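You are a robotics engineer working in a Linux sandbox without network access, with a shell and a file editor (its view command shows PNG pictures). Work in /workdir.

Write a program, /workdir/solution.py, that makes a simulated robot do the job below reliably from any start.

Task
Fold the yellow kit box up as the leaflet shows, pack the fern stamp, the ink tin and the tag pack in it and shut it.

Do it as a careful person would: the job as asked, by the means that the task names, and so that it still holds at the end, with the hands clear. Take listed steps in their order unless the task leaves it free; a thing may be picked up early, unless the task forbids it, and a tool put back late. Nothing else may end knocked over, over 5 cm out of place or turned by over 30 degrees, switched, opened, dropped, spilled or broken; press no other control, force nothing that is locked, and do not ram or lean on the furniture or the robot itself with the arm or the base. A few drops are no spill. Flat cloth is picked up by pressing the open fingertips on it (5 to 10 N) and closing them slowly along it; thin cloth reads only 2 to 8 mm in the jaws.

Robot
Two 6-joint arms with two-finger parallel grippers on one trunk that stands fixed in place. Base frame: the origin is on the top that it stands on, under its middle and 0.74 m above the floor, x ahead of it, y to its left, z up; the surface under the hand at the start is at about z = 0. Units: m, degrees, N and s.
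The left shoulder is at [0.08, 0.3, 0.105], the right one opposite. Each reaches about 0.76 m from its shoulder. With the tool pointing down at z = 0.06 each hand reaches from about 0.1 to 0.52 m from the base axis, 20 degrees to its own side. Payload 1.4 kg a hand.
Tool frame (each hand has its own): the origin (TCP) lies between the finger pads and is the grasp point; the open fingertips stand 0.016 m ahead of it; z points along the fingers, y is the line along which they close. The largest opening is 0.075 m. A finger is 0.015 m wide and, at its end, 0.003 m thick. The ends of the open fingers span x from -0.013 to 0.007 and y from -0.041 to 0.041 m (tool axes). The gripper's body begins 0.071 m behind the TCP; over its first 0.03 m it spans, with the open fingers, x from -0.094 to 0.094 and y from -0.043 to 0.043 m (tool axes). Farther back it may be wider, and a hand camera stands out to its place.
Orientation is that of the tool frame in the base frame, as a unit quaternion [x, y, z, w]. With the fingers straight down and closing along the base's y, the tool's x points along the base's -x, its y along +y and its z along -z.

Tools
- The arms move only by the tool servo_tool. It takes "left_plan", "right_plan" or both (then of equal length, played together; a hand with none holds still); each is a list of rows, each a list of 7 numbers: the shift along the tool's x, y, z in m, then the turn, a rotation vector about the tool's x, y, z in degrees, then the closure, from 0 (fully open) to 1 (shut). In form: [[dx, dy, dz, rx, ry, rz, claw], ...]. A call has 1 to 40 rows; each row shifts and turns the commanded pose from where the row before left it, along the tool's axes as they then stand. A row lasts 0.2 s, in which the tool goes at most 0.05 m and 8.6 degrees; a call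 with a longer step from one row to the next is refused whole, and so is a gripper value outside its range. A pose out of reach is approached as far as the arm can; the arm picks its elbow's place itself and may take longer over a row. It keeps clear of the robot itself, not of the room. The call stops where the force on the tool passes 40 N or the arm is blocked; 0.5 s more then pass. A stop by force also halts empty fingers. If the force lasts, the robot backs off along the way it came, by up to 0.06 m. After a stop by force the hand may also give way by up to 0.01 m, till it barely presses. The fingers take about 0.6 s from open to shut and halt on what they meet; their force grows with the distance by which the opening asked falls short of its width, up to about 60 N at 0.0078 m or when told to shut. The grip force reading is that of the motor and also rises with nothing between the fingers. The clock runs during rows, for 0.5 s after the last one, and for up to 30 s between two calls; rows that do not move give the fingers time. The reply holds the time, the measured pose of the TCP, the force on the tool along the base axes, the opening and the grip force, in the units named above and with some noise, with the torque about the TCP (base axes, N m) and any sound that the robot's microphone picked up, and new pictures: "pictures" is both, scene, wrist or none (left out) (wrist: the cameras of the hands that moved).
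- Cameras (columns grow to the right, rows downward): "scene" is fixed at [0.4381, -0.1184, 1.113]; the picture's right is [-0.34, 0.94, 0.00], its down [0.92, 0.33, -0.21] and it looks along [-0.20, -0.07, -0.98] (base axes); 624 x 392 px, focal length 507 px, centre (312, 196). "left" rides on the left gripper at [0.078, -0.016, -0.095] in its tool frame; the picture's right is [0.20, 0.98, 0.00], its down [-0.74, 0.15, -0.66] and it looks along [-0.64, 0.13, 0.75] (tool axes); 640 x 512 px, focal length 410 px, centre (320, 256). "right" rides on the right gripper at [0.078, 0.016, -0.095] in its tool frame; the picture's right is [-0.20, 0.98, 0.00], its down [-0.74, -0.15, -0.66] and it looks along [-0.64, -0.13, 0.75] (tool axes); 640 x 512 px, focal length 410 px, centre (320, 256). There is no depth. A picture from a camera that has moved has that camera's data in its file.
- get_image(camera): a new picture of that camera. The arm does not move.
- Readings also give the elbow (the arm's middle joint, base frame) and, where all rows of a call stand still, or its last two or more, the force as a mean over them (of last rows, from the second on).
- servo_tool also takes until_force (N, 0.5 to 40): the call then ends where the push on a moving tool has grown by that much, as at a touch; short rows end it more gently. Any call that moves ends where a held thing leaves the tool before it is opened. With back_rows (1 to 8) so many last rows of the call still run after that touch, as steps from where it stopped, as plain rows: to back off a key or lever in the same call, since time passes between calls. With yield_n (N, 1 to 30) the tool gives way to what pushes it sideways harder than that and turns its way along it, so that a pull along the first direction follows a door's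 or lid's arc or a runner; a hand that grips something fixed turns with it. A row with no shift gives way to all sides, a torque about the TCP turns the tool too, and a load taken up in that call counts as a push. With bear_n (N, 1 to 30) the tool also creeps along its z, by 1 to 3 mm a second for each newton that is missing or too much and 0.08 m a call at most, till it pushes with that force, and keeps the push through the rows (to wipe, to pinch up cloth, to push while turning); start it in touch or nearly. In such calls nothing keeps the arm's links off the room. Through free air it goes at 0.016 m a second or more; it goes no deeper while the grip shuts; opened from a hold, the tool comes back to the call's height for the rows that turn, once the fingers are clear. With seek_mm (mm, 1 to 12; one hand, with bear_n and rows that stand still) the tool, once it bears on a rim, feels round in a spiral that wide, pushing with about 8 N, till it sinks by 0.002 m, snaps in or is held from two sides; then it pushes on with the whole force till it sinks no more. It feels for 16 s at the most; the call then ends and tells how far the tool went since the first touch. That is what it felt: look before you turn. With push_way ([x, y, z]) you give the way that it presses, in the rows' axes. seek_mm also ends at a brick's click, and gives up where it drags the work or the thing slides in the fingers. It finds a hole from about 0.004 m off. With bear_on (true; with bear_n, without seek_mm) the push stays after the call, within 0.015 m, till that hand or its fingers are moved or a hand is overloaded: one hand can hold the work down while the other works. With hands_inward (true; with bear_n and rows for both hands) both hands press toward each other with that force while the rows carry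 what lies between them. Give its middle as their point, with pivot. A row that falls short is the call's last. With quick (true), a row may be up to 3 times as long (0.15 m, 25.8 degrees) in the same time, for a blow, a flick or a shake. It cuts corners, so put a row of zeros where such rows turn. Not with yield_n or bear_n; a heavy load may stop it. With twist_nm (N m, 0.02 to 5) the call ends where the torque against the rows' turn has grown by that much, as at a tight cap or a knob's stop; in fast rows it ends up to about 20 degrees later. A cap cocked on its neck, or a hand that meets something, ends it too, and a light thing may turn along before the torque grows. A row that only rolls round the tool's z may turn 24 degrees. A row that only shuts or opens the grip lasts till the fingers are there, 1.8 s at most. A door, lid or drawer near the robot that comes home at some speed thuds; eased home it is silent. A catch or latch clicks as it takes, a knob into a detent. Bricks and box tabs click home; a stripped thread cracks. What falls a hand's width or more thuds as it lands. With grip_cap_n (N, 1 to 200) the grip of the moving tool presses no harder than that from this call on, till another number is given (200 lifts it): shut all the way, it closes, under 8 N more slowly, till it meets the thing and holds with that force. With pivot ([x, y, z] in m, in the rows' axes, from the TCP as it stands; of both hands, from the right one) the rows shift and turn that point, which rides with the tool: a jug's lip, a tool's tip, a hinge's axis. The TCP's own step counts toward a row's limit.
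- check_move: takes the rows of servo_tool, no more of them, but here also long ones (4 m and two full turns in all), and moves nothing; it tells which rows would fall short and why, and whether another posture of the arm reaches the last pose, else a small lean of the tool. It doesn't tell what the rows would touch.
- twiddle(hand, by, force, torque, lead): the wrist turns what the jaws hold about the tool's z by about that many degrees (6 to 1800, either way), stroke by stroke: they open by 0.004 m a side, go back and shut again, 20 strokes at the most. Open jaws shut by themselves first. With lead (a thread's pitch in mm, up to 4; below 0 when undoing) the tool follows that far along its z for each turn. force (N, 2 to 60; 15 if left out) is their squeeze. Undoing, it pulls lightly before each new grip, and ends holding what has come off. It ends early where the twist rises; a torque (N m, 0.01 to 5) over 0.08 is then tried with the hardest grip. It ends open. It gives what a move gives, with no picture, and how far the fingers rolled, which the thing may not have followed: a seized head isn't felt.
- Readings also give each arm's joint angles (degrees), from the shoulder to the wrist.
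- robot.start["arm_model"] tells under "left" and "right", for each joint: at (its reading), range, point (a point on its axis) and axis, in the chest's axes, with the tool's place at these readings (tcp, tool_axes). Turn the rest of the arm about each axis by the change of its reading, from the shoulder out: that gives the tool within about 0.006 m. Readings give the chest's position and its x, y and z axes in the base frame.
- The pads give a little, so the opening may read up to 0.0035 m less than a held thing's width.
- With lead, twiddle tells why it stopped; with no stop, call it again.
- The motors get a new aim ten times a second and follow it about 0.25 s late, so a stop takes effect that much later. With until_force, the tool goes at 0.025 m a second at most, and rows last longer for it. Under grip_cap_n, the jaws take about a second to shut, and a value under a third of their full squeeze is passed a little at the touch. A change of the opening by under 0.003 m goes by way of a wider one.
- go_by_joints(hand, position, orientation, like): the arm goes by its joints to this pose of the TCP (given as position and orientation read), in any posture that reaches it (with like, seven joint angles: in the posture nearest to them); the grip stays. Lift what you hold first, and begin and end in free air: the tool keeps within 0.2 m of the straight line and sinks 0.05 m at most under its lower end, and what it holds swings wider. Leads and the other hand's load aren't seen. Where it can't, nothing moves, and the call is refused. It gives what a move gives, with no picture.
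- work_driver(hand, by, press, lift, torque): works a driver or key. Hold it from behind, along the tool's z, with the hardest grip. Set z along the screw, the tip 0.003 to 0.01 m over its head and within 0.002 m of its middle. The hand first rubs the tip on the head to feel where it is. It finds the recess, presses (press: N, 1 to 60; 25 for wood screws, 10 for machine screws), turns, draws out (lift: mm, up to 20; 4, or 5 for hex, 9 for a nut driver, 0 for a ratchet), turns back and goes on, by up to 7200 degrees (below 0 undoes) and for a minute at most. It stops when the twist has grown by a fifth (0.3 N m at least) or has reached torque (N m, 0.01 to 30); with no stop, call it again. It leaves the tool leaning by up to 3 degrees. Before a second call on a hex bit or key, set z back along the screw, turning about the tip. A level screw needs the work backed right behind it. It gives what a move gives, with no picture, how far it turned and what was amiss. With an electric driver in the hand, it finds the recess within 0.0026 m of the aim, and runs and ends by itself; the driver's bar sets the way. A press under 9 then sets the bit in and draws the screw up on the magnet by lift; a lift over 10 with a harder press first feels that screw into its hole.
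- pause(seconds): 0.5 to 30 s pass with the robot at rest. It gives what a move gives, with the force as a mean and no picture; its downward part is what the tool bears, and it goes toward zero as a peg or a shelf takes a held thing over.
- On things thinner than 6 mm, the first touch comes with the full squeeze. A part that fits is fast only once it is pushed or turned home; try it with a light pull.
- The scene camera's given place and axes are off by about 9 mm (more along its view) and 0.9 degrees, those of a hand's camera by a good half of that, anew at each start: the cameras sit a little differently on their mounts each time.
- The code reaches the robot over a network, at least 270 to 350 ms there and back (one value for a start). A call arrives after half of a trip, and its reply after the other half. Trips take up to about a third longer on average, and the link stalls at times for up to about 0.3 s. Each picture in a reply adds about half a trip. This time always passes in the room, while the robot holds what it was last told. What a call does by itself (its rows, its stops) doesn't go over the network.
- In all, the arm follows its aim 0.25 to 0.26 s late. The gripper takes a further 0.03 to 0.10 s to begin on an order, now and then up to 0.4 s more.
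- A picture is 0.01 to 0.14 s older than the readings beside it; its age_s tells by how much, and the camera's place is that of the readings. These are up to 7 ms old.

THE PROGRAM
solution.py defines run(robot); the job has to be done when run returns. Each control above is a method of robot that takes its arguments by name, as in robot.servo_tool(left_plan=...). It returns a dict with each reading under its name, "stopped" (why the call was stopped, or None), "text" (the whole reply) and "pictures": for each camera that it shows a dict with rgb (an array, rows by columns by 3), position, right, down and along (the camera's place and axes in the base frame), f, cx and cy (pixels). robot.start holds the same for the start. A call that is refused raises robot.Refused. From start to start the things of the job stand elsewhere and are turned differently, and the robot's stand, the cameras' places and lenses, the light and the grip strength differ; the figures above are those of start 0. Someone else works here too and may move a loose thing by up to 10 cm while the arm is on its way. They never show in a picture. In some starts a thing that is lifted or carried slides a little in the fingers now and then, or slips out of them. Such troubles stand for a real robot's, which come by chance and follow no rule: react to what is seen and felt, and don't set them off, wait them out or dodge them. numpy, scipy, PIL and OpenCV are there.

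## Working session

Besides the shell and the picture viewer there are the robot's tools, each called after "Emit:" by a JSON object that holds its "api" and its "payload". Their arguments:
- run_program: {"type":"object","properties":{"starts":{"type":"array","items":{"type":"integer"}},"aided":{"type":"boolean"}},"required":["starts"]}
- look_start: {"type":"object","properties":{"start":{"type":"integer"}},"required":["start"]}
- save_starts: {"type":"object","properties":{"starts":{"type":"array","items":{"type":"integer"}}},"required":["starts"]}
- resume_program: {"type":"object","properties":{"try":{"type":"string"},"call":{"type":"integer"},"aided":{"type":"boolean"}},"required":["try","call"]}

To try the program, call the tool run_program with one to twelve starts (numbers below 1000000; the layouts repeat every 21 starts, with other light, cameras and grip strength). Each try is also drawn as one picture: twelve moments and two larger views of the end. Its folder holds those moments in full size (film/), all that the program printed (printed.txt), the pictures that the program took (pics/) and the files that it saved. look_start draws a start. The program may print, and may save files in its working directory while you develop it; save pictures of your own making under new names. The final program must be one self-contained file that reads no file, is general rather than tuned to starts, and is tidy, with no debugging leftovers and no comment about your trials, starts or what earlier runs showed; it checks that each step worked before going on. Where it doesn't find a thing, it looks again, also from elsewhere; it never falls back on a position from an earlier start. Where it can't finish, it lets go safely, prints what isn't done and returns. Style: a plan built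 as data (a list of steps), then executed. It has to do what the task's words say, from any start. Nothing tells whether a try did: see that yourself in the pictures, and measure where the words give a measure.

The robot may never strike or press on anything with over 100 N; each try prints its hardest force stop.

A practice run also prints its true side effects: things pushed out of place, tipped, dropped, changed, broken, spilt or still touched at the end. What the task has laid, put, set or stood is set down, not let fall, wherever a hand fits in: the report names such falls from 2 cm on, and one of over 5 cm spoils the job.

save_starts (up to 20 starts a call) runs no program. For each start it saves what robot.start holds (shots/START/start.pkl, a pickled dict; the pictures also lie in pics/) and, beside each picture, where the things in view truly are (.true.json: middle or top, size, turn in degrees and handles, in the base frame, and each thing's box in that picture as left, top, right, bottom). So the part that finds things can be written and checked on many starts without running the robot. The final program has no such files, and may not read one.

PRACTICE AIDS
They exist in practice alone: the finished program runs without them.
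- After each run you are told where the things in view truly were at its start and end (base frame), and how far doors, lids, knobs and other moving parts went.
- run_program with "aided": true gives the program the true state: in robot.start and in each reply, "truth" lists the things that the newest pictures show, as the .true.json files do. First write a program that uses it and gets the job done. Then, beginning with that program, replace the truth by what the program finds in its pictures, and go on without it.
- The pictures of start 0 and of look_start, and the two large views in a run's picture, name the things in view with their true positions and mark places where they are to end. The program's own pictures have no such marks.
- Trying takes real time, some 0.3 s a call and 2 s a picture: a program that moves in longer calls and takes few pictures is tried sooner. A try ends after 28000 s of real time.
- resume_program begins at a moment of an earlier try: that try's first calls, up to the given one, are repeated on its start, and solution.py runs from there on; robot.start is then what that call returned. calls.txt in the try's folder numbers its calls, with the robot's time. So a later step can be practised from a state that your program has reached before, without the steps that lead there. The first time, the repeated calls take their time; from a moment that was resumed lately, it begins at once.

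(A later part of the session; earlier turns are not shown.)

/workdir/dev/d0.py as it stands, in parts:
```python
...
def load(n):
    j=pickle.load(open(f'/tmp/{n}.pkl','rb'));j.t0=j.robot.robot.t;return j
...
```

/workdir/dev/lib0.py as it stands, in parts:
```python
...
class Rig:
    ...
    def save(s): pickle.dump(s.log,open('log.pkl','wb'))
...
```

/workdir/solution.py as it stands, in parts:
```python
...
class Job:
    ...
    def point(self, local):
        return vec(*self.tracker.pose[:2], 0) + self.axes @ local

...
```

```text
truly, at the end (base frame, m): yellow kit box middle [0.302, -0.056, 0.002], turned -91.0 degrees; yellow kit box inside top [0.303, -0.056, 0.003], turned -91.0 degrees; yellow t-shirt middle [0.25, 0.234, 0.032], its own corners (two of the hem, then the upper outer ends) [[0.282, 0.212, 0.001], [0.282, 0.232, 0.003], [0.234, 0.324, 0.001], [0.314, 0.172, 0.006]], the middle of its top edge [0.139, 0.2, 0.004], 21% lying open; yellow kit box right side middle [0.301, -0.143, 0.026], turned to 90.3 degrees (shut 90.0, open 0.0); yellow kit box right lid wing middle [0.303, -0.139, 0.027], turned to 87.8 degrees (shut 90.0, open 0.0); yellow kit box wall top middle [0.228, -0.055, 0.05], turned to 89.5 degrees (shut 90.0, open 0.0); yellow kit box left side middle [0.303, 0.031, 0.026], turned to 89.5 degrees (shut 90.0, open 0.0); yellow kit box left lid wing middle [0.305, 0.026, 0.027], turned to 87.8 degrees (shut 90.0, open 0.0); yellow kit box front wall middle [0.225, -0.055, 0.026], turned to 89.4 degrees (shut 90.0, open 0.0); yellow kit box inner wall middle [0.232, -0.055, 0.026], turned to 89.7 degrees (shut 90.0, open 0.0); yellow kit box left front ear middle [0.229, 0.002, 0.026], turned to 89.6 degrees (shut 90.0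, open 0.0); yellow kit box lid middle [0.306, -0.056, 0.046], turned to 92.5 degrees (shut 90.0, open 0.0); yellow kit box back wall middle [0.378, -0.057, 0.026], turned to 90.5 degrees (shut 90.0, open 0.0); goods board middle [0.269, -0.416, 0.003], turned 76.0 degrees; orange t-shirt middle [0.275, -0.596, 0.031], its own corners (two of the hem, then the upper outer ends) [[0.243, -0.572, 0.001], [0.243, -0.592, 0.003], [0.291, -0.684, 0.001], [0.211, -0.532, 0.006]], the middle of its top edge [0.388, -0.56, 0.004], 21% lying open; box leaflet middle [-0.184, 0.064, 0.133], turned 97.0 degrees
truly, parts that move: yellow kit box right lid wing turns from 90 (shut) to 0 (open) degrees: 0 at the start, 0 to 104.9 on the way, 87.8 at the end; yellow kit box lid flap turns from 90 (shut) to 0 (open) degrees: 0 at the start, 0 to 167.7 on the way, 99.6 at the end; yellow kit box right back ear turns from 90 (shut) to 0 (open) degrees: 0 at the start, -54 to 153.6 on the way, 89.9 at the end; yellow kit box lid turns from 90 (shut) to 0 (open) degrees: 0 at the start, -2 to 92.5 on the way, 92.5 at the end; yellow kit box back wall turns from 90 (shut) to 0 (open) degrees: -0 at the start, -2.4 to 90.5 on the way, 90.5 at the end; yellow kit box left side turns from 90 (shut) to 0 (open) degrees: 0 at the start, 0 to 158.4 on the way, 89.5 at the end; yellow kit box left back ear turns from 90 (shut) to 0 (open) degrees: 0 at the start, -70 to 154.2 on the way, 90 at the end; yellow kit box right side turns from 90 (shut) to 0 (open) degrees: 0 at the start, 0 to 153.9 on the way, 90.3 at the end

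start 69: the program ran to its end; ended at 1338 s after 627 calls; force stops 0; side effects: none; picture: runs/108_start69/film.png
truly, at the start (base frame, m): yellow kit box middle [0.281, -0.19, 0.002], turned 10.0 degrees; fern stamp middle [0.337, -0.471, 0.015], turned 87.0 degrees; yellow kit box inside top [0.28, -0.188, 0.003], turned 10.0 degrees; ink tin middle [0.249, -0.465, 0.015], turned 87.0 degrees; tag pack middle [0.161, -0.46, 0.015], turned 87.0 degrees; folded teal t-shirt middle [0.075, -0.675, 0.031], turned 91.0 degrees; orange t-shirt middle [0.325, -0.644, 0.032], its own corners (two of the hem, then the upper outer ends) [[0.293, -0.622, 0.001], [0.293, -0.642, 0.003], [0.341, -0.734, 0.001], [0.261, -0.582, 0.006]], the middle of its top edge [0.436, -0.61, 0.004], 21% lying open; yellow t-shirt middle [0.3, 0.184, 0.032], its own corners (two of the hem, then the upper outer ends) [[0.332, 0.162, 0.001], [0.332, 0.182, 0.003], [0.284, 0.274, 0.001], [0.364, 0.122, 0.006]], the middle of its top edge [0.189, 0.15, 0.004], 21% lying open; goods board middle [0.249, -0.465, 0.003], turned 87.0 degrees; baren knob middle [0.205, -0.83, 0.017], turned -90.0 degrees; yellow kit box lid flap middle [0.23, 0.093, 0.003], turned to 0.0 degrees (shut 90.0, open 0.0); yellow kit box right lid wing middle [0.344, 0.024, 0.002], turned to -0.0 degrees (shut 90.0, open 0.0); baren cover middle [0.175, -0.935, 0.011], turned 90.0 degrees; yellow kit box inner wall middle [0.308, -0.342, 0.002], turned to 0.0 degrees (shut 90.0, open 0.0); yellow kit box left front ear middle [0.19, -0.31, 0.002], turned to -0.0 degrees (shut 90.0, open 0.0); yellow kit box lid middle [0.246, 0.004, 0.002], turned to 0.4 degrees (shut 90.0, open 0.0)
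truly, at the end (base frame, m): yellow kit box middle [0.308, -0.07, 0.002], turned -90.0 degrees; yellow kit box inside top [0.309, -0.07, 0.003], turned -90.0 degrees; yellow t-shirt middle [0.3, 0.183, 0.032], its own corners (two of the hem, then the upper outer ends) [[0.332, 0.162, 0.001], [0.332, 0.182, 0.003], [0.284, 0.274, 0.001], [0.366, 0.121, 0.006]], the middle of its top edge [0.188, 0.147, 0.003], 21% lying open; yellow kit box right side middle [0.307, -0.157, 0.026], turned to 90.1 degrees (shut 90.0, open 0.0); yellow kit box right lid wing middle [0.31, -0.153, 0.028], turned to 87.8 degrees (shut 90.0, open 0.0); yellow kit box wall top middle [0.234, -0.07, 0.05], turned to 90.5 degrees (shut 90.0, open 0.0); yellow kit box left side middle [0.308, 0.016, 0.026], turned to 91.1 degrees (shut 90.0, open 0.0); yellow kit box left lid wing middle [0.311, 0.012, 0.028], turned to 88.0 degrees (shut 90.0, open 0.0); yellow kit box front wall middle [0.231, -0.07, 0.026], turned to 89.4 degrees (shut 90.0, open 0.0); yellow kit box lid flap middle [0.242, -0.07, 0.023], turned to 90.6 degrees (shut 90.0, open 0.0); yellow kit box left front ear middle [0.235, -0.013, 0.025], turned to 89.6 degrees (shut 90.0, open 0.0); yellow kit box lid middle [0.313, -0.07, 0.046], turned to 92.6 degrees (shut 90.0, open 0.0); yellow kit box back wall middle [0.384, -0.071, 0.026], turned to 90.1 degrees (shut 90.0, open 0.0); goods board middle [0.253, -0.489, 0.003], turned 88.0 degrees; box leaflet middle [-0.167, -0.002, 0.133], turned 91.0 degrees
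truly, parts that move: yellow kit box lid flap turns from 90 (shut) to 0 (open) degrees: 0 at the start, 0 to 156 on the way, 90.6 at the end; yellow kit box right lid wing turns from 90 (shut) to 0 (open) degrees: -0 at the start, -0 to 104.2 on the way, 87.8 at the end; yellow kit box inner wall turns from 90 (shut) to 0 (open) degrees: 0 at the start, -0.5 to 111.2 on the way, 88.7 at the end; yellow kit box left front ear turns from 90 (shut) to 0 (open) degrees: -0 at the start, -70.9 to 154.4 on the way, 89.6 at the end; yellow kit box lid turns from 90 (shut) to 0 (open) degrees: 0.4 at the start, -0.5 to 92.6 on the way, 92.6 at the end; yellow kit box wall top turns from 90 (shut) to 0 (open) degrees: 0 at the start, -0.3 to 104 on the way, 90.5 at the end; yellow kit box back wall turns from 90 (shut) to 0 (open) degrees: 0.1 at the start, -1.3 to 90.5 on the way, 90.1 at the end; yellow kit box right side turns from 90 (shut) to 0 (open) degrees: -0 at the start, -0 to 156.3 on the way, 90.1 at the end

start 70: the program ran to its end; ended at 1429 s after 680 calls; force stops 0; side effects: none; picture: runs/108_start70/film.png
truly, at the start (base frame, m): yellow kit box middle [0.264, -0.109, 0.002], turned 32.0 degrees; fern stamp middle [0.378, -0.389, 0.015], turned 90.0 degrees; yellow kit box inside top [0.263, -0.108, 0.003], turned 32.0 degrees; ink tin middle [0.29, -0.39, 0.015], turned 90.0 degrees; tag pack middle [0.202, -0.39, 0.015], turned 90.0 degrees; yellow kit box inner wall middle [0.346, -0.241, 0.002], turned to 0.0 degrees (shut 90.0, open 0.0); yellow t-shirt middle [0.3, 0.234, 0.032], its own corners (two of the hem, then the upper outer ends) [[0.332, 0.212, 0.001], [0.332, 0.232, 0.003], [0.284, 0.324, 0.001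], [0.364, 0.172, 0.006]], the middle of its top edge [0.189, 0.2, 0.004], 21% lying open; yellow kit box wall top middle [0.332, -0.218, 0.002], turned to -0.0 degrees (shut 90.0, open 0.0); yellow kit box front wall middle [0.317, -0.195, 0.002], turned to -0.0 degrees (shut 90.0, open 0.0); goods board middle [0.29, -0.39, 0.003], turned 90.0 degrees; yellow kit box right front ear middle [0.412, -0.138, 0.002], turned to -0.0 degrees (shut 90.0, open 0.0); yellow kit box left front ear middle [0.224, -0.255, 0.002], turned to -0.0 degrees (shut 90.0, open 0.0); yellow kit box right lid wing middle [0.243, 0.113, 0.002], turned to 0.0 degrees (shut 90.0, open 0.0); yellow kit box right side middle [0.357, -0.051, 0.002], turned to 0.0 degrees (shut 90.0, open 0.0); yellow kit box left side middle [0.17, -0.168, 0.002], turned to 0.0 degrees (shut 90.0, open 0.0); yellow kit box right back ear middle [0.304, 0.034, 0.002], turned to 0.0 degrees (shut 90.0, open 0.0)
truly, at the end (base frame, m): yellow kit box inside top [0.314, -0.066, 0.003], turned -96.0 degrees; yellow kit box right side middle [0.303, -0.152, 0.026], turned to 89.9 degrees (shut 90.0, open 0.0); yellow kit box right lid wing middle [0.306, -0.148, 0.027], turned to 87.8 degrees (shut 90.0, open 0.0); yellow t-shirt middle [0.3, 0.234, 0.032], its own corners (two of the hem, then the upper outer ends) [[0.332, 0.212, 0.001], [0.332, 0.232, 0.003], [0.284, 0.324, 0.001], [0.364, 0.172, 0.006]], the middle of its top edge [0.188, 0.2, 0.004], 21% lying open; yellow kit box wall top middle [0.239, -0.058, 0.05], turned to 87.9 degrees (shut 90.0, open 0.0); yellow kit box left side middle [0.321, 0.02, 0.026], turned to 90.2 degrees (shut 90.0, open 0.0); yellow kit box left front ear middle [0.245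, -0.001, 0.025], turned to 89.6 degrees (shut 90.0, open 0.0); yellow kit box left lid wing middle [0.323, 0.016, 0.027], turned to 87.8 degrees (shut 90.0, open 0.0); yellow kit box inner wall middle [0.243, -0.059, 0.026], turned to 91.3 degrees (shut 90.0, open 0.0); yellow kit box front wall middle [0.236, -0.058, 0.026], turned to 89.4 degrees (shut 90.0, open 0.0); yellow kit box lid middle [0.317, -0.066, 0.046], turned to 92.7 degrees (shut 90.0, open 0.0); goods board middle [0.291, -0.39, 0.003], turned 90.0 degrees; yellow kit box back wall middle [0.388, -0.074, 0.026], turned to 90.4 degrees (shut 90.0, open 0.0); orange t-shirt middle [0.325, -0.594, 0.032], its own corners (two of the hem, then the upper outer ends) [[0.293, -0.572, 0.001], [0.293, -0.592, 0.003], [0.341, -0.684, 0.001], [0.261, -0.532, 0.006]], the middle of its top edge [0.436, -0.56, 0.004], 21% lying open; box leaflet middle [-0.194, 0.075, 0.133], turned 96.0 degrees
truly, parts that move: yellow kit box inner wall turns from 90 (shut) to 0 (open) degrees: 0 at the start, -0.3 to 111.7 on the way, 91.3 at the end; yellow kit box wall top turns from 90 (shut) to 0 (open) degrees: -0 at the start, -0 to 101.3 on the way, 87.9 at the end; yellow kit box front wall turns from 90 (shut) to 0 (open) degrees: -0 at the start, -0 to 90.5 on the way, 89.4 at the end; yellow kit box right front ear turns from 90 (shut) to 0 (open) degrees: -0 at the start, -42.2 to 154.1 on the way, 89.6 at the end; yellow kit box left front ear turns from 90 (shut) to 0 (open) degrees: -0 at the start, -32.1 to 147.6 on the way, 89.6 at the end; yellow kit box right lid wing turns from 90 (shut) to 0 (open) degrees: 0 at the start, 0 to 119.9 on the way, 87.8 at the end; yellow kit box right side turns from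 90 (shut) to 0 (open) degrees: 0 at the start, 0 to 150.4 on the way, 89.9 at the end; yellow kit box left side turns from 90 (shut) to 0 (open) degrees: 0 at the start, 0 to 156.1 on the way, 90.2 at the end
fold the back wall up: the box is not where it was

start 72: the program ran to its end; ended at 1535 s after 701 calls; force stops 0; side effects: none; picture: runs/108_start72/film.png
truly, at the start (base frame, m): yellow kit box middle [0.251, -0.153, 0.002], turned 10.0 degrees; fern stamp middle [0.301, -0.481, 0.015], turned 72.0 degrees; yellow kit box inside top [0.251, -0.151, 0.003], turned 10.0 degrees; ink tin middle [0.217, -0.455, 0.015], turned 72.0 degrees; tag pack middle [0.133, -0.428, 0.015], turned 72.0 degrees; folded teal t-shirt middle [0.075, -0.675, 0.031], turned 91.0 degrees; orange t-shirt middle [0.325, -0.644, 0.032], its own corners (two of the hem, then the upper outer ends) [[0.293, -0.622, 0.001], [0.293, -0.642, 0.003], [0.341, -0.734, 0.001], [0.261, -0.582, 0.006]], the middle of its top edge [0.436, -0.61, 0.004], 21% lying open; yellow t-shirt middle [0.3, 0.184, 0.032], its own corners (two of the hem, then the upper outer ends) [[0.332, 0.162, 0.001], [0.332, 0.182, 0.003], [0.284, 0.274, 0.001], [0.365, 0.122, 0.006]], the middle of its top edge [0.188, 0.151, 0.007], 21% lying open; folded teal t-shirt middle [0.065, -0.679, 0.01], turned 89.0 degrees; goods board middle [0.217, -0.455, 0.003], turned 72.0 degrees; baren knob middle [0.205, -0.83, 0.017], turned -90.0 degrees; yellow kit box right lid wing middle [0.315, 0.061, 0.003], turned to 0.0 degrees (shut 90.0, open 0.0); yellow kit box lid flap middle [0.2, 0.13, 0.004], turned to -0.0 degrees (shut 90.0, open 0.0); yellow kit box lid middle [0.216,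 0.04, 0.003], turned to 0.6 degrees (shut 90.0, open 0.0); baren cover middle [0.175, -0.935, 0.011], turned 90.0 degrees; yellow kit box inner wall middle [0.278, -0.306, 0.002], turned to 0.0 degrees (shut 90.0, open 0.0)
truly, at the end (base frame, m): yellow kit box middle [0.3, -0.049, 0.002], turned -88.0 degrees; yellow kit box inside top [0.302, -0.049, 0.003], turned -88.0 degrees; yellow t-shirt middle [0.31, 0.225, 0.032], its own corners (two of the hem, then the upper outer ends) [[0.33, 0.166, 0.001], [0.329, 0.186, 0.002], [0.277, 0.24, 0.001], [0.374, 0.155, 0.011]], the middle of its top edge [0.282, 0.2, 0.038], 18% lying open; yellow kit box right side middle [0.303, -0.136, 0.026], turned to 90.3 degrees (shut 90.0, open 0.0); yellow kit box right lid wing middle [0.306, -0.132, 0.028], turned to 87.8 degrees (shut 90.0, open 0.0); yellow kit box wall top middle [0.227, -0.052, 0.049], turned to 92.5 degrees (shut 90.0, open 0.0); yellow kit box left side middle [0.297, 0.037, 0.026], turned to 90.4 degrees (shut 90.0, open 0.0); yellow kit box left lid wing middle [0.3, 0.033, 0.028], turned to 87.9 degrees (shut 90.0, open 0.0); yellow kit box front wall middle [0.223, -0.052, 0.026], turned to 89.4 degrees (shut 90.0, open 0.0); yellow kit box inner wall middle [0.231, -0.052, 0.026], turned to 86.6 degrees (shut 90.0, open 0.0); yellow kit box lid flap middle [0.237, -0.052, 0.023], turned to 97.8 degrees (shut 90.0, open 0.0); yellow kit box left front ear middle [0.225, 0.005, 0.025], turned to 89.6 degrees (shut 90.0, open 0.0); yellow kit box lid middle [0.305, -0.049, 0.046], turned to 92.4 degrees (shut 90.0, open 0.0); yellow kit box back wall middle [0.377, -0.047, 0.026], turned to 90.4 degrees (shut 90.0, open 0.0); goods board middle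 [0.217, -0.455, 0.003], turned 72.0 degrees; box leaflet middle [-0.172, 0.015, 0.133], turned 94.0 degrees
truly, parts that move: yellow kit box right lid wing turns from 90 (shut) to 0 (open) degrees: 0 at the start, 0 to 110.9 on the way, 87.8 at the end; yellow kit box lid flap turns from 90 (shut) to 0 (open) degrees: -0 at the start, -2 to 165.7 on the way, 97.8 at the end; yellow kit box lid turns from 90 (shut) to 0 (open) degrees: 0.6 at the start, -1.7 to 92.4 on the way, 92.4 at the end; yellow kit box inner wall turns from 90 (shut) to 0 (open) degrees: 0 at the start, -0.4 to 111.7 on the way, 86.6 at the end; yellow kit box back wall turns from 90 (shut) to 0 (open) degrees: 0.2 at the start, -3.7 to 90.5 on the way, 90.4 at the end; yellow kit box left side turns from 90 (shut) to 0 (open) degrees: 0.1 at the start, 0.1 to 147.4 on the way, 90.4 at the end; yellow kit box left back ear turns from 90 (shut) to 0 (open) degrees: 0 at the start, -30.4 to 156.6 on the way, 90.6 at the end; yellow kit box right side turns from 90 (shut) to 0 (open) degrees: -0 at the start, -0 to 158.2 on the way, 90.3 at the end

start 73: the program ran to its end; ended at 1235 s after 613 calls; force stops 0; side effects: none; picture: runs/108_start73/film.png
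truly, at the start (base frame, m): yellow kit box middle [0.278, -0.139, 0.002], turned -22.0 degrees; fern stamp middle [0.402, -0.389, 0.015], turned 90.0 degrees; yellow kit box inside top [0.279, -0.138, 0.003], turned -22.0 degrees; ink tin middle [0.314, -0.389, 0.015], turned 90.0 degrees; tag pack middle [0.226, -0.389, 0.015], turned 90.0 degrees; yellow t-shirt middle [0.3, 0.284, 0.032], its own corners (two of the hem, then the upper outer ends) [[0.332, 0.262, 0.001], [0.332, 0.282, 0.003], [0.284, 0.374, 0.001], [0.364, 0.222, 0.006]], the middle of its top edge [0.189, 0.25, 0.004], 21% lying open; yellow kit box right front ear middle [0.342, -0.276, 0.002], turned to -0.0 degrees (shut 90.0, open 0.0); yellow kit box right side middle [0.381, -0.181, 0.002], turned to 0.0 degrees (shut 90.0, open 0.0); goods board middle [0.314, -0.389, 0.003], turned 90.0 degrees; yellow kit box lid flap middle [0.387, 0.126, 0.002], turned to 0.0 degrees (shut 90.0, open 0.0); yellow kit box front wall middle [0.24, -0.233, 0.002], turned to -0.0 degrees (shut 90.0, open 0.0); yellow kit box wall top middle [0.23, -0.258, 0.002], turned to -0.0 degrees (shut 90.0, open 0.0); yellow kit box inner wall middle [0.22, -0.283, 0.002], turned to 0.0 degrees (shut 90.0, open 0.0); yellow kit box right back ear middle [0.419, -0.088, 0.002], turned to 0.0 degrees (shut 90.0, open 0.0); orange t-shirt middle [0.325, -0.544, 0.032], its own corners (two of the hem, then the upper outer ends) [[0.293, -0.522, 0.001], [0.293, -0.542, 0.003], [0.341, -0.634, 0.001], [0.261, -0.482, 0.006]], the middle of its top edge [0.436, -0.51, 0.004], 21% lying open; yellow kit box left lid wing middle [0.261, 0.083, 0.002], turned to 0.0 degrees (shut 90.0, open 0.0)
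truly, at the end (base frame, m): yellow kit box middle [0.306, -0.053, 0.002], turned -91.0 degrees; yellow kit box inside top [0.307, -0.053, 0.003], turned -91.0 degrees; yellow kit box right side middle [0.305, -0.14, 0.026], turned to 89.9 degrees (shut 90.0, open 0.0); yellow kit box right lid wing middle [0.307, -0.136, 0.027], turned to 87.8 degrees (shut 90.0, open 0.0); yellow kit box wall top middle [0.232, -0.052, 0.05], turned to 89.3 degrees (shut 90.0, open 0.0); yellow kit box left side middle [0.307, 0.033, 0.026], turned to 89.9 degrees (shut 90.0, open 0.0); yellow kit box left lid wing middle [0.309, 0.03, 0.027], turned to 87.8 degrees (shut 90.0, open 0.0); yellow kit box front wall middle [0.229, -0.052, 0.026], turned to 89.4 degrees (shut 90.0, open 0.0); yellow t-shirt middle [0.3, 0.284, 0.032], its own corners (two of the hem, then the upper outer ends) [[0.332, 0.262, 0.001], [0.332, 0.282, 0.003], [0.284, 0.374, 0.001], [0.364, 0.222, 0.006]], the middle of its top edge [0.189, 0.25, 0.004], 21% lying open; yellow kit box inner wall middle [0.236, -0.052, 0.026], turned to 89.9 degrees (shut 90.0, open 0.0); yellow kit box left front ear middle [0.233, 0.005, 0.026], turned to 89.6 degrees (shut 90.0, open 0.0); yellow kit box lid middle [0.31, -0.053, 0.046], turned to 92.6 degrees (shut 90.0, open 0.0); yellow kit box back wall middle [0.382, -0.054, 0.026], turned to 90.4 degrees (shut 90.0, open 0.0); goods board middle [0.318, -0.389, 0.003], turned 90.0 degrees; orange t-shirt middle [0.325, -0.544, 0.032], its own corners (two of the hem, then the upper outer ends) [[0.293, -0.522, 0.001], [0.293, -0.542, 0.003], [0.341, -0.634, 0.001], [0.261, -0.482, 0.006]], the middle of its top edge [0.436, -0.51, 0.004], 21% lying open; folded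 teal t-shirt middle [0.075, -0.575, 0.031], turned 91.0 degrees
truly, parts that move: yellow kit box right front ear turns from 90 (shut) to 0 (open) degrees: -0 at the start, -70 to 152.8 on the way, 89.6 at the end; yellow kit box right side turns from 90 (shut) to 0 (open) degrees: 0 at the start, 0 to 158.4 on the way, 89.9 at the end; yellow kit box lid flap turns from 90 (shut) to 0 (open) degrees: 0 at the start, 0 to 172 on the way, 102 at the end; yellow kit box front wall turns from 90 (shut) to 0 (open) degrees: -0 at the start, -0.1 to 91.5 on the way, 89.4 at the end; yellow kit box wall top turns from 90 (shut) to 0 (open) degrees: -0 at the start, -0 to 104.3 on the way, 89.3 at the end; yellow kit box inner wall turns from 90 (shut) to 0 (open) degrees: 0 at the start, -0.6 to 111.4 on the way, 89.9 at the end; yellow kit box right back ear turns from 90 (shut) to 0 (open) degrees: 0 at the start, -70 to 155.9 on the way, 90.2 at the end; yellow kit box left lid wing turns from 90 (shut) to 0 (open) degrees: 0 at the start, 0 to 104.4 on the way, 87.8 at the end
pack the ink tin: it is not in the hand

start 74: the program ran to its end; ended at 1232 s after 608 calls; force stops 0; side effects: none; picture: runs/108_start74/film.png
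truly, at the start (base frame, m): yellow kit box middle [0.251, -0.191, 0.002], turned -23.0 degrees; fern stamp middle [0.327, -0.436, 0.015], turned 90.0 degrees; yellow kit box inside top [0.252, -0.19, 0.003], turned -23.0 degrees; ink tin middle [0.239, -0.437, 0.015], turned 90.0 degrees; tag pack middle [0.151, -0.437, 0.015], turned 90.0 degrees; orange t-shirt middle [0.273, -0.599, 0.031], its own corners (two of the hem, then the upper outer ends) [[0.243, -0.572, 0.001], [0.243, -0.592, 0.003], [0.291, -0.685, 0.001], [0.211, -0.532, 0.006]], the middle of its top edge [0.386, -0.558, 0.005], 21% lying open; baren knob middle [0.155, -0.78, 0.017], turned -90.0 degrees; yellow t-shirt middle [0.25, 0.234, 0.032], its own corners (two of the hem, then the upper outer ends) [[0.282, 0.212, 0.001], [0.282, 0.232, 0.003], [0.234, 0.324, 0.001], [0.314, 0.172, 0.006]], the middle of its top edge [0.139, 0.2, 0.004], 21% lying open; folded teal t-shirt middle [0.025, -0.625, 0.031], turned 91.0 degrees; goods board middle [0.239, -0.437, 0.003], turned 90.0 degrees; yellow kit box lid flap middle [0.364, 0.073, 0.002], turned to 0.0 degrees (shut 90.0, open 0.0); baren cover middle [0.125, -0.885, 0.011], turned 90.0 degrees; yellow kit box inner wall middle [0.19, -0.334, 0.002], turned to 0.0 degrees (shut 90.0, open 0.0); yellow kit box left lid wing middle [0.237, 0.032, 0.002], turned to 0.0 degrees (shut 90.0, open 0.0); yellow kit box lid middle [0.328, -0.011, 0.002], turned to 0.0 degrees (shut 90.0, open 0.0); yellow kit box wall top middle [0.201, -0.309, 0.002], turned to -0.0 degrees (shut 90.0, open 0.0)
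truly, at the end (base frame, m): yellow kit box middle [0.292, -0.055, 0.002], turned -90.0 degrees; yellow kit box inside top [0.294, -0.055, 0.003], turned -90.0 degrees; yellow t-shirt middle [0.25, 0.234, 0.032], its own corners (two of the hem, then the upper outer ends) [[0.282, 0.212, 0.001], [0.282, 0.232, 0.003], [0.234, 0.324, 0.001], [0.314, 0.172, 0.006]], the middle of its top edge [0.139, 0.2, 0.004], 21% lying open; yellow kit box right side middle [0.292, -0.141, 0.026], turned to 90.7 degrees (shut 90.0, open 0.0); yellow kit box right lid wing middle [0.295, -0.138, 0.028], turned to 87.9 degrees (shut 90.0, open 0.0); yellow kit box wall top middle [0.219, -0.055, 0.049], turned to 91.7 degrees (shut 90.0, open 0.0); yellow kit box left side middle [0.293, 0.031, 0.026], turned to 90.6 degrees (shut 90.0, open 0.0); yellow kit box left lid wing middle [0.295, 0.028, 0.028], turned to 87.9 degrees (shut 90.0, open 0.0); yellow kit box front wall middle [0.216, -0.055, 0.026], turned to 89.4 degrees (shut 90.0, open 0.0); yellow kit box inner wall middle [0.223, -0.055, 0.026], turned to 87.4 degrees (shut 90.0, open 0.0); yellow kit box lid flap middle [0.229, -0.055, 0.023], turned to 97.2 degrees (shut 90.0, open 0.0); yellow kit box left front ear middle [0.219, 0.002, 0.025], turned to 89.6 degrees (shut 90.0, open 0.0); yellow kit box lid middle [0.297, -0.055, 0.046], turned to 92.4 degrees (shut 90.0, open 0.0); yellow kit box back wall middle [0.369, -0.055, 0.026], turned to 90.4 degrees (shut 90.0, open 0.0); goods board middle [0.239, -0.437, 0.003], turned 90.0 degrees; orange t-shirt middle [0.273, -0.599, 0.031], its own corners (two of the hem, then the upper outer ends) [[0.243, -0.572, 0.001], [0.243, -0.592, 0.003], [0.291, -0.685, 0.001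], [0.211, -0.532, 0.006]], the middle of its top edge [0.386, -0.558, 0.005], 21% lying open
truly, parts that move: yellow kit box lid flap turns from 90 (shut) to 0 (open) degrees: 0 at the start, 0 to 165.2 on the way, 97.2 at the end; yellow kit box inner wall turns from 90 (shut) to 0 (open) degrees: 0 at the start, -0.3 to 111.2 on the way, 87.4 at the end; yellow kit box left lid wing turns from 90 (shut) to 0 (open) degrees: 0 at the start, 0 to 107.1 on the way, 87.9 at the end; yellow kit box lid turns from 90 (shut) to 0 (open) degrees: 0 at the start, -1.5 to 92.4 on the way, 92.4 at the end; yellow kit box wall top turns from 90 (shut) to 0 (open) degrees: -0 at the start, -0 to 103.7 on the way, 91.7 at the end; yellow kit box right front ear turns from 90 (shut) to 0 (open) degrees: -0 at the start, -70.5 to 151.7 on the way, 89.6 at the end; yellow kit box left side turns from 90 (shut) to 0 (open) degrees: 0 at the start, 0 to 159.2 on the way, 90.6 at the end; yellow kit box back wall turns from 90 (shut) to 0 (open) degrees: -0 at the start, -1.6 to 90.5 on the way, 90.4 at the end

start 75: the program ran to its end; ended at 1468 s after 690 calls; force stops 0; side effects: none; picture: runs/108_start75/film.png
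truly, at the start (base frame, m): yellow kit box middle [0.163, -0.112, 0.002], turned -1.0 degrees; fern stamp middle [0.371, -0.436, 0.015], turned 90.0 degrees; yellow kit box inside top [0.163, -0.11, 0.003], turned -1.0 degrees; ink tin middle [0.283, -0.436, 0.015], turned 90.0 degrees; tag pack middle [0.195, -0.435, 0.015], turned 90.0 degrees; orange t-shirt middle [0.272, -0.6, 0.03], its own corners (two of the hem, then the upper outer ends) [[0.243, -0.572, 0.001], [0.243, -0.592, 0.003], [0.291, -0.685, 0.001], [0.211, -0.532, 0.006]], the middle of its top edge [0.385, -0.558, 0.006], 21% lying open; yellow t-shirt middle [0.25, 0.234, 0.032], its own corners (two of the hem, then the upper outer ends) [[0.282, 0.212, 0.001], [0.282, 0.232, 0.003], [0.234, 0.324, 0.001], [0.314, 0.172, 0.006]], the middle of its top edge [0.138, 0.2, 0.004], 21% lying open; folded teal t-shirt middle [0.025, -0.625, 0.031], turned 91.0 degrees; baren knob middle [0.155, -0.78, 0.017], turned -90.0 degrees; folded teal t-shirt middle [0.015, -0.629, 0.01], turned 89.0 degrees; goods board middle [0.283, -0.436, 0.003], turned 90.0 degrees; yellow kit box right lid wing middle [0.265, 0.086, 0.002], turned to -0.0 degrees (shut 90.0, open 0.0); yellow kit box lid flap middle [0.166, 0.175, 0.003], turned to 0.0 degrees (shut 90.0, open 0.0); yellow kit box lid middle [0.165, 0.084, 0.002], turned to 0.4 degrees (shut 90.0, open 0.0); yellow kit box right back ear middle [0.274, -0.013, 0.002], turned to -0.0 degrees (shut 90.0, open 0.0); yellow kit box inner wall middle [0.161, -0.267, 0.002], turned to 0.0 degrees (shut 90.0, open 0.0)
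truly, at the end (base frame, m): yellow kit box middle [0.303, -0.066, 0.002], turned -85.0 degrees; yellow kit box inside top [0.305, -0.066, 0.003], turned -85.0 degrees; yellow t-shirt middle [0.248, 0.238, 0.03], its own corners (two of the hem, then the upper outer ends) [[0.294, 0.278, 0.001], [0.27, 0.29, 0.002], [0.211, 0.333, 0.001], [0.299, 0.227, 0.005]], the middle of its top edge [0.206, 0.174, 0.005], 21% lying open; yellow kit box wall top middle [0.23, -0.072, 0.05], turned to 90.9 degrees (shut 90.0, open 0.0); yellow kit box right side middle [0.311, -0.152, 0.026], turned to 89.7 degrees (shut 90.0, open 0.0); yellow kit box right lid wing middle [0.313, -0.148, 0.028], turned to 87.8 degrees (shut 90.0, open 0.0); yellow kit box front wall middle [0.227, -0.073, 0.026], turned to 89.4 degrees (shut 90.0, open 0.0); yellow kit box inner wall middle [0.234, -0.072, 0.026], turned to 88.2 degrees (shut 90.0, open 0.0); yellow kit box left side middle [0.296, 0.02, 0.026], turned to 89.5 degrees (shut 90.0, open 0.0); yellow kit box lid flap middle [0.241, -0.071, 0.023], turned to 98.6 degrees (shut 90.0, open 0.0); yellow kit box left lid wing middle [0.299, 0.017, 0.028], turned to 87.8 degrees (shut 90.0, open 0.0); yellow kit box lid middle [0.308, -0.066, 0.046], turned to 92.4 degrees (shut 90.0, open 0.0); yellow kit box left front ear middle [0.225, -0.015, 0.026], turned to 89.6 degrees (shut 90.0, open 0.0); yellow kit box back wall middle [0.38, -0.059, 0.026], turned to 90.5 degrees (shut 90.0, open 0.0); goods board middle [0.282, -0.436, 0.003], turned 90.0 degrees; orange t-shirt middle [0.272, -0.6, 0.03], its own corners (two of the hem, then the upper outer ends) [[0.243, -0.572, 0.001], [0.243, -0.592, 0.003], [0.291, -0.685, 0.001],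 [0.211, -0.532, 0.006]], the middle of its top edge [0.385, -0.558, 0.006], 21% lying open
truly, parts that move: yellow kit box right lid wing turns from 90 (shut) to 0 (open) degrees: -0 at the start, -0 to 108.4 on the way, 87.8 at the end; yellow kit box lid flap turns from 90 (shut) to 0 (open) degrees: 0 at the start, -0.8 to 165.9 on the way, 98.6 at the end; yellow kit box lid turns from 90 (shut) to 0 (open) degrees: 0.4 at the start, -2.6 to 92.4 on the way, 92.4 at the end; yellow kit box right back ear turns from 90 (shut) to 0 (open) degrees: -0 at the start, -70.3 to 153.1 on the way, 89.6 at the end; yellow kit box inner wall turns from 90 (shut) to 0 (open) degrees: 0 at the start, -0.5 to 111.5 on the way, 88.2 at the end; yellow kit box back wall turns from 90 (shut) to 0 (open) degrees: 0.2 at the start, -2.7 to 90.5 on the way, 90.5 at the end; yellow kit box left side turns from 90 (shut) to 0 (open) degrees: -0 at the start, -0 to 158.4 on the way, 89.5 at the end; yellow kit box left back ear turns from 90 (shut) to 0 (open) degrees: -0 at the start, -70.1 to 158.1 on the way, 90 at the end

start 81: the program ran to its end; ended at 1249 s after 602 calls; force stops 0; side effects: none; picture: runs/108_start81/film.png
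truly, at the start (base frame, m): yellow kit box middle [0.235, -0.193, 0.002], turned 1.0 degrees; fern stamp middle [0.339, -0.434, 0.015], turned 91.0 degrees; yellow kit box inside top [0.235, -0.191, 0.003], turned 1.0 degrees; ink tin middle [0.251, -0.435, 0.015], turned 91.0 degrees; tag pack middle [0.163, -0.436, 0.015], turned 91.0 degrees; orange t-shirt middle [0.274, -0.597, 0.031], its own corners (two of the hem, then the upper outer ends) [[0.243, -0.572, 0.001], [0.243, -0.592, 0.003], [0.291, -0.685, 0.001], [0.211, -0.532, 0.006]], the middle of its top edge [0.387, -0.559, 0.004], 21% lying open; baren knob middle [0.155, -0.78, 0.017], turned -90.0 degrees; folded teal t-shirt middle [0.025, -0.625, 0.031], turned 91.0 degrees; yellow t-shirt middle [0.25, 0.234, 0.032], its own corners (two of the hem, then the upper outer ends) [[0.282, 0.212, 0.001], [0.282, 0.232, 0.003], [0.234, 0.324, 0.001], [0.314, 0.172, 0.006]], the middle of its top edge [0.139, 0.2, 0.004], 21% lying open; goods board middle [0.251, -0.435, 0.003], turned 91.0 degrees; baren cover middle [0.125, -0.885, 0.011], turned 90.0 degrees; yellow kit box lid flap middle [0.231, 0.094, 0.002], turned to 0.0 degrees (shut 90.0, open 0.0); yellow kit box inner wall middle [0.236, -0.348, 0.002], turned to 0.0 degrees (shut 90.0, open 0.0); yellow kit box right lid wing middle [0.333, 0.007, 0.002], turned to 0.0 degrees (shut 90.0, open 0.0); yellow kit box wall top middle [0.236, -0.321, 0.002], turned to -0.0 degrees (shut 90.0, open 0.0); yellow kit box lid middle [0.232, 0.003, 0.002], turned to 0.0 degrees (shut 90.0, open 0.0)
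truly, at the end (base frame, m): yellow kit box middle [0.285, -0.058, 0.002], turned -93.0 degrees; yellow kit box inside top [0.286, -0.058, 0.003], turned -93.0 degrees; yellow t-shirt middle [0.25, 0.234, 0.032], its own corners (two of the hem, then the upper outer ends) [[0.282, 0.212, 0.001], [0.282, 0.232, 0.003], [0.234, 0.324, 0.001], [0.314, 0.172, 0.006]], the middle of its top edge [0.139, 0.2, 0.004], 21% lying open; yellow kit box right side middle [0.28, -0.145, 0.026], turned to 90.3 degrees (shut 90.0, open 0.0); yellow kit box right lid wing middle [0.283, -0.141, 0.027], turned to 87.8 degrees (shut 90.0, open 0.0); yellow kit box wall top middle [0.211, -0.055, 0.05], turned to 89.2 degrees (shut 90.0, open 0.0); yellow kit box left side middle [0.289, 0.028, 0.026], turned to 91.1 degrees (shut 90.0, open 0.0); yellow kit box left lid wing middle [0.291, 0.024, 0.027], turned to 88.0 degrees (shut 90.0, open 0.0); yellow kit box front wall middle [0.208, -0.055, 0.026], turned to 89.4 degrees (shut 90.0, open 0.0); yellow kit box inner wall middle [0.215, -0.055, 0.026], turned to 89.9 degrees (shut 90.0, open 0.0); yellow kit box left front ear middle [0.214, 0.002, 0.025], turned to 89.6 degrees (shut 90.0, open 0.0); yellow kit box lid middle [0.289, -0.059, 0.046], turned to 92.6 degrees (shut 90.0, open 0.0); yellow kit box back wall middle [0.361, -0.062, 0.026], turned to 90.4 degrees (shut 90.0, open 0.0); goods board middle [0.251, -0.435, 0.003], turned 91.0 degrees; orange t-shirt middle [0.274, -0.597, 0.031], its own corners (two of the hem, then the upper outer ends) [[0.243, -0.572, 0.001], [0.243, -0.592, 0.003], [0.291, -0.685, 0.001], [0.211, -0.532, 0.006]], the middle of its top edge [0.387, -0.559, 0.004], 21% lying open; box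 leaflet middle [-0.203, 0.058, 0.133], turned 91.0 degrees
truly, parts that move: yellow kit box lid flap turns from 90 (shut) to 0 (open) degrees: 0 at the start, 0 to 172 on the way, 101.3 at the end; yellow kit box inner wall turns from 90 (shut) to 0 (open) degrees: 0 at the start, -0.6 to 112.9 on the way, 89.9 at the end; yellow kit box right lid wing turns from 90 (shut) to 0 (open) degrees: 0 at the start, 0 to 103 on the way, 87.8 at the end; yellow kit box wall top turns from 90 (shut) to 0 (open) degrees: -0 at the start, -0 to 104.5 on the way, 89.2 at the end; yellow kit box lid turns from 90 (shut) to 0 (open) degrees: 0 at the start, -1.5 to 92.6 on the way, 92.6 at the end; yellow kit box left front ear turns from 90 (shut) to 0 (open) degrees: -0 at the start, -69.1 to 155.9 on the way, 89.6 at the end; yellow kit box back wall turns from 90 (shut) to 0 (open) degrees: -0 at the start, -2 to 90.6 on the way, 90.4 at the end; yellow kit box left back ear turns from 90 (shut) to 0 (open) degrees: 0 at the start, -69.1 to 156 on the way, 90.1 at the end
fold the back wall up: the box is not where it was
```

```bash
cd /workdir && md5sum solution.py runs/108_start65/solution.py && python3 -c "
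from PIL import Image, ImageDraw
import glob
S=[65,66,67,69,70,72,73,74,75,81];K=(-5,-4,-3,-1);W=160
im=Image.new('RGB',(W*10,W*len(K)))
for i,s in enumerate(S):
    f=sorted(glob.glob(f'runs/108_start{s}/pics/*_scene.png'))
    for j,k in enumerate(K):
        p=Image.open(f[k]).convert('RGB').crop((275,135,395,255)).point(lambda v:int(255*(v/255)**.7)).resize((W,W),Image.LANCZOS)
        ImageDraw.Draw(p).text((3,3),f'{s} {f[k][-13:-10]}',fill='white');im.paste(p,(i*W,j*W))
im.save('/tmp/end108.png')
"
```

```text
b0bdc914f39d27fa2e4741abdea323af  solution.py
b0bdc914f39d27fa2e4741abdea323af  runs/108_start65/solution.py
```

View /tmp/end108.png

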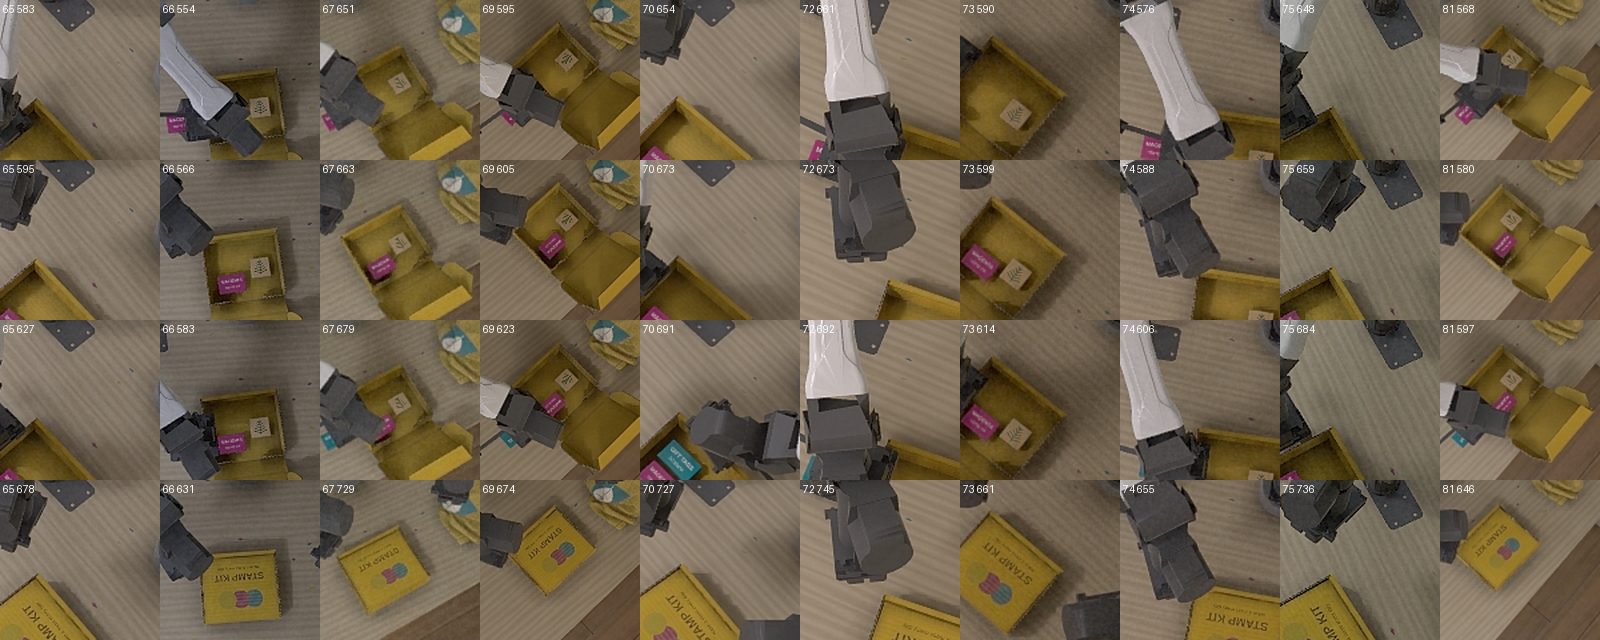

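```bash
cd /workdir && python3 -c "
from PIL import Image, ImageDraw
import glob,json,numpy as np
S=[65,66,67,69,70,72,73,74,75,81];W=160
im=Image.new('RGB',(W*10,W*2))
for i,s in enumerate(S):
    f=sorted(glob.glob(f'runs/108_start{s}/pics/*_scene.png'));c=json.load(open(f[0][:-4]+'.json'))
    d=np.array([.3,-.058,.03])-c['position'];z=d@c['along'];u=int(c['cx']+c['f']*(d@c['right'])/z);v=int(c['cy']+c['f']*(d@c['down'])/z)
    for j,k in enumerate((-2,-1)):
        p=Image.open(f[k]).convert('RGB').crop((u-62,v-62,u+62,v+62)).point(lambda v:int(255*(v/255)**.7)).resize((W,W),Image.LANCZOS)
        ImageDraw.Draw(p).text((3,3),f'{s}',fill='white');im.paste(p,(i*W,j*W))
im.save('/tmp/end108b.png')
"
```

```text
(no output)
```

View /tmp/end108b.png

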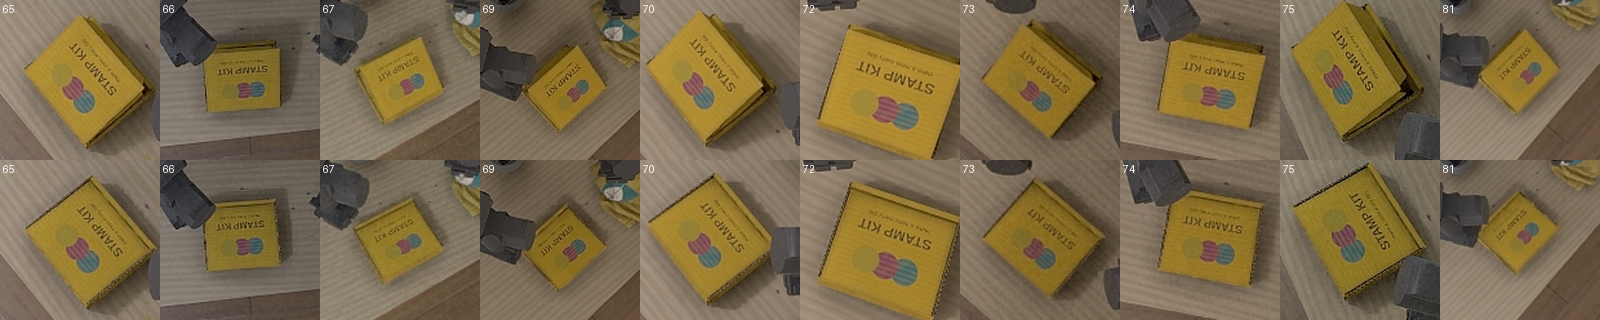

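```bash
cd /workdir && python3 -c "
from PIL import Image, ImageDraw
import glob,json,numpy as np
S=[65,66,67,69,70,72,73,74,75,81];W,H=256,205
im=Image.new('RGB',(W*5,H*2))
for i,s in enumerate(S):
    a=sorted(glob.glob(f'runs/108_start{s}/pics/*.png'));sc=[f for f in a if 'scene' in f]
    c=[f for f in a[a.index(sc[-3 if s!=70 else -4]):a.index(sc[-2])] if 'right' in f]
    def m(f):
        r,g,b=np.array(Image.open(f).convert('RGB'),float).transpose(2,0,1);return min(((r>1.8*g+10)&(b>1.2*g)).sum(),((g>1.6*r+10)&(b>1.6*r+10)).sum())
    f=max(c,key=m);p=Image.open(f).convert('RGB').point(lambda v:int(255*(v/255)**.65)).resize((W,H),Image.LANCZOS)
    ImageDraw.Draw(p).text((3,3),f'{s} {f[-13:-10]}',fill='white');im.paste(p,(i%5*W,i//5*H))
im.save('/tmp/end108c.png')
"
```

```text
(no output)
```

View /tmp/end108c.png

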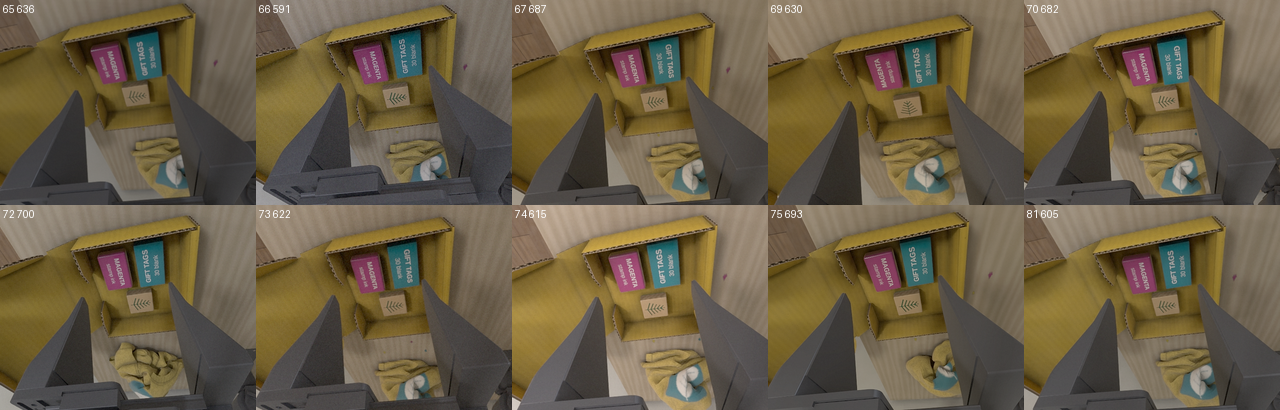

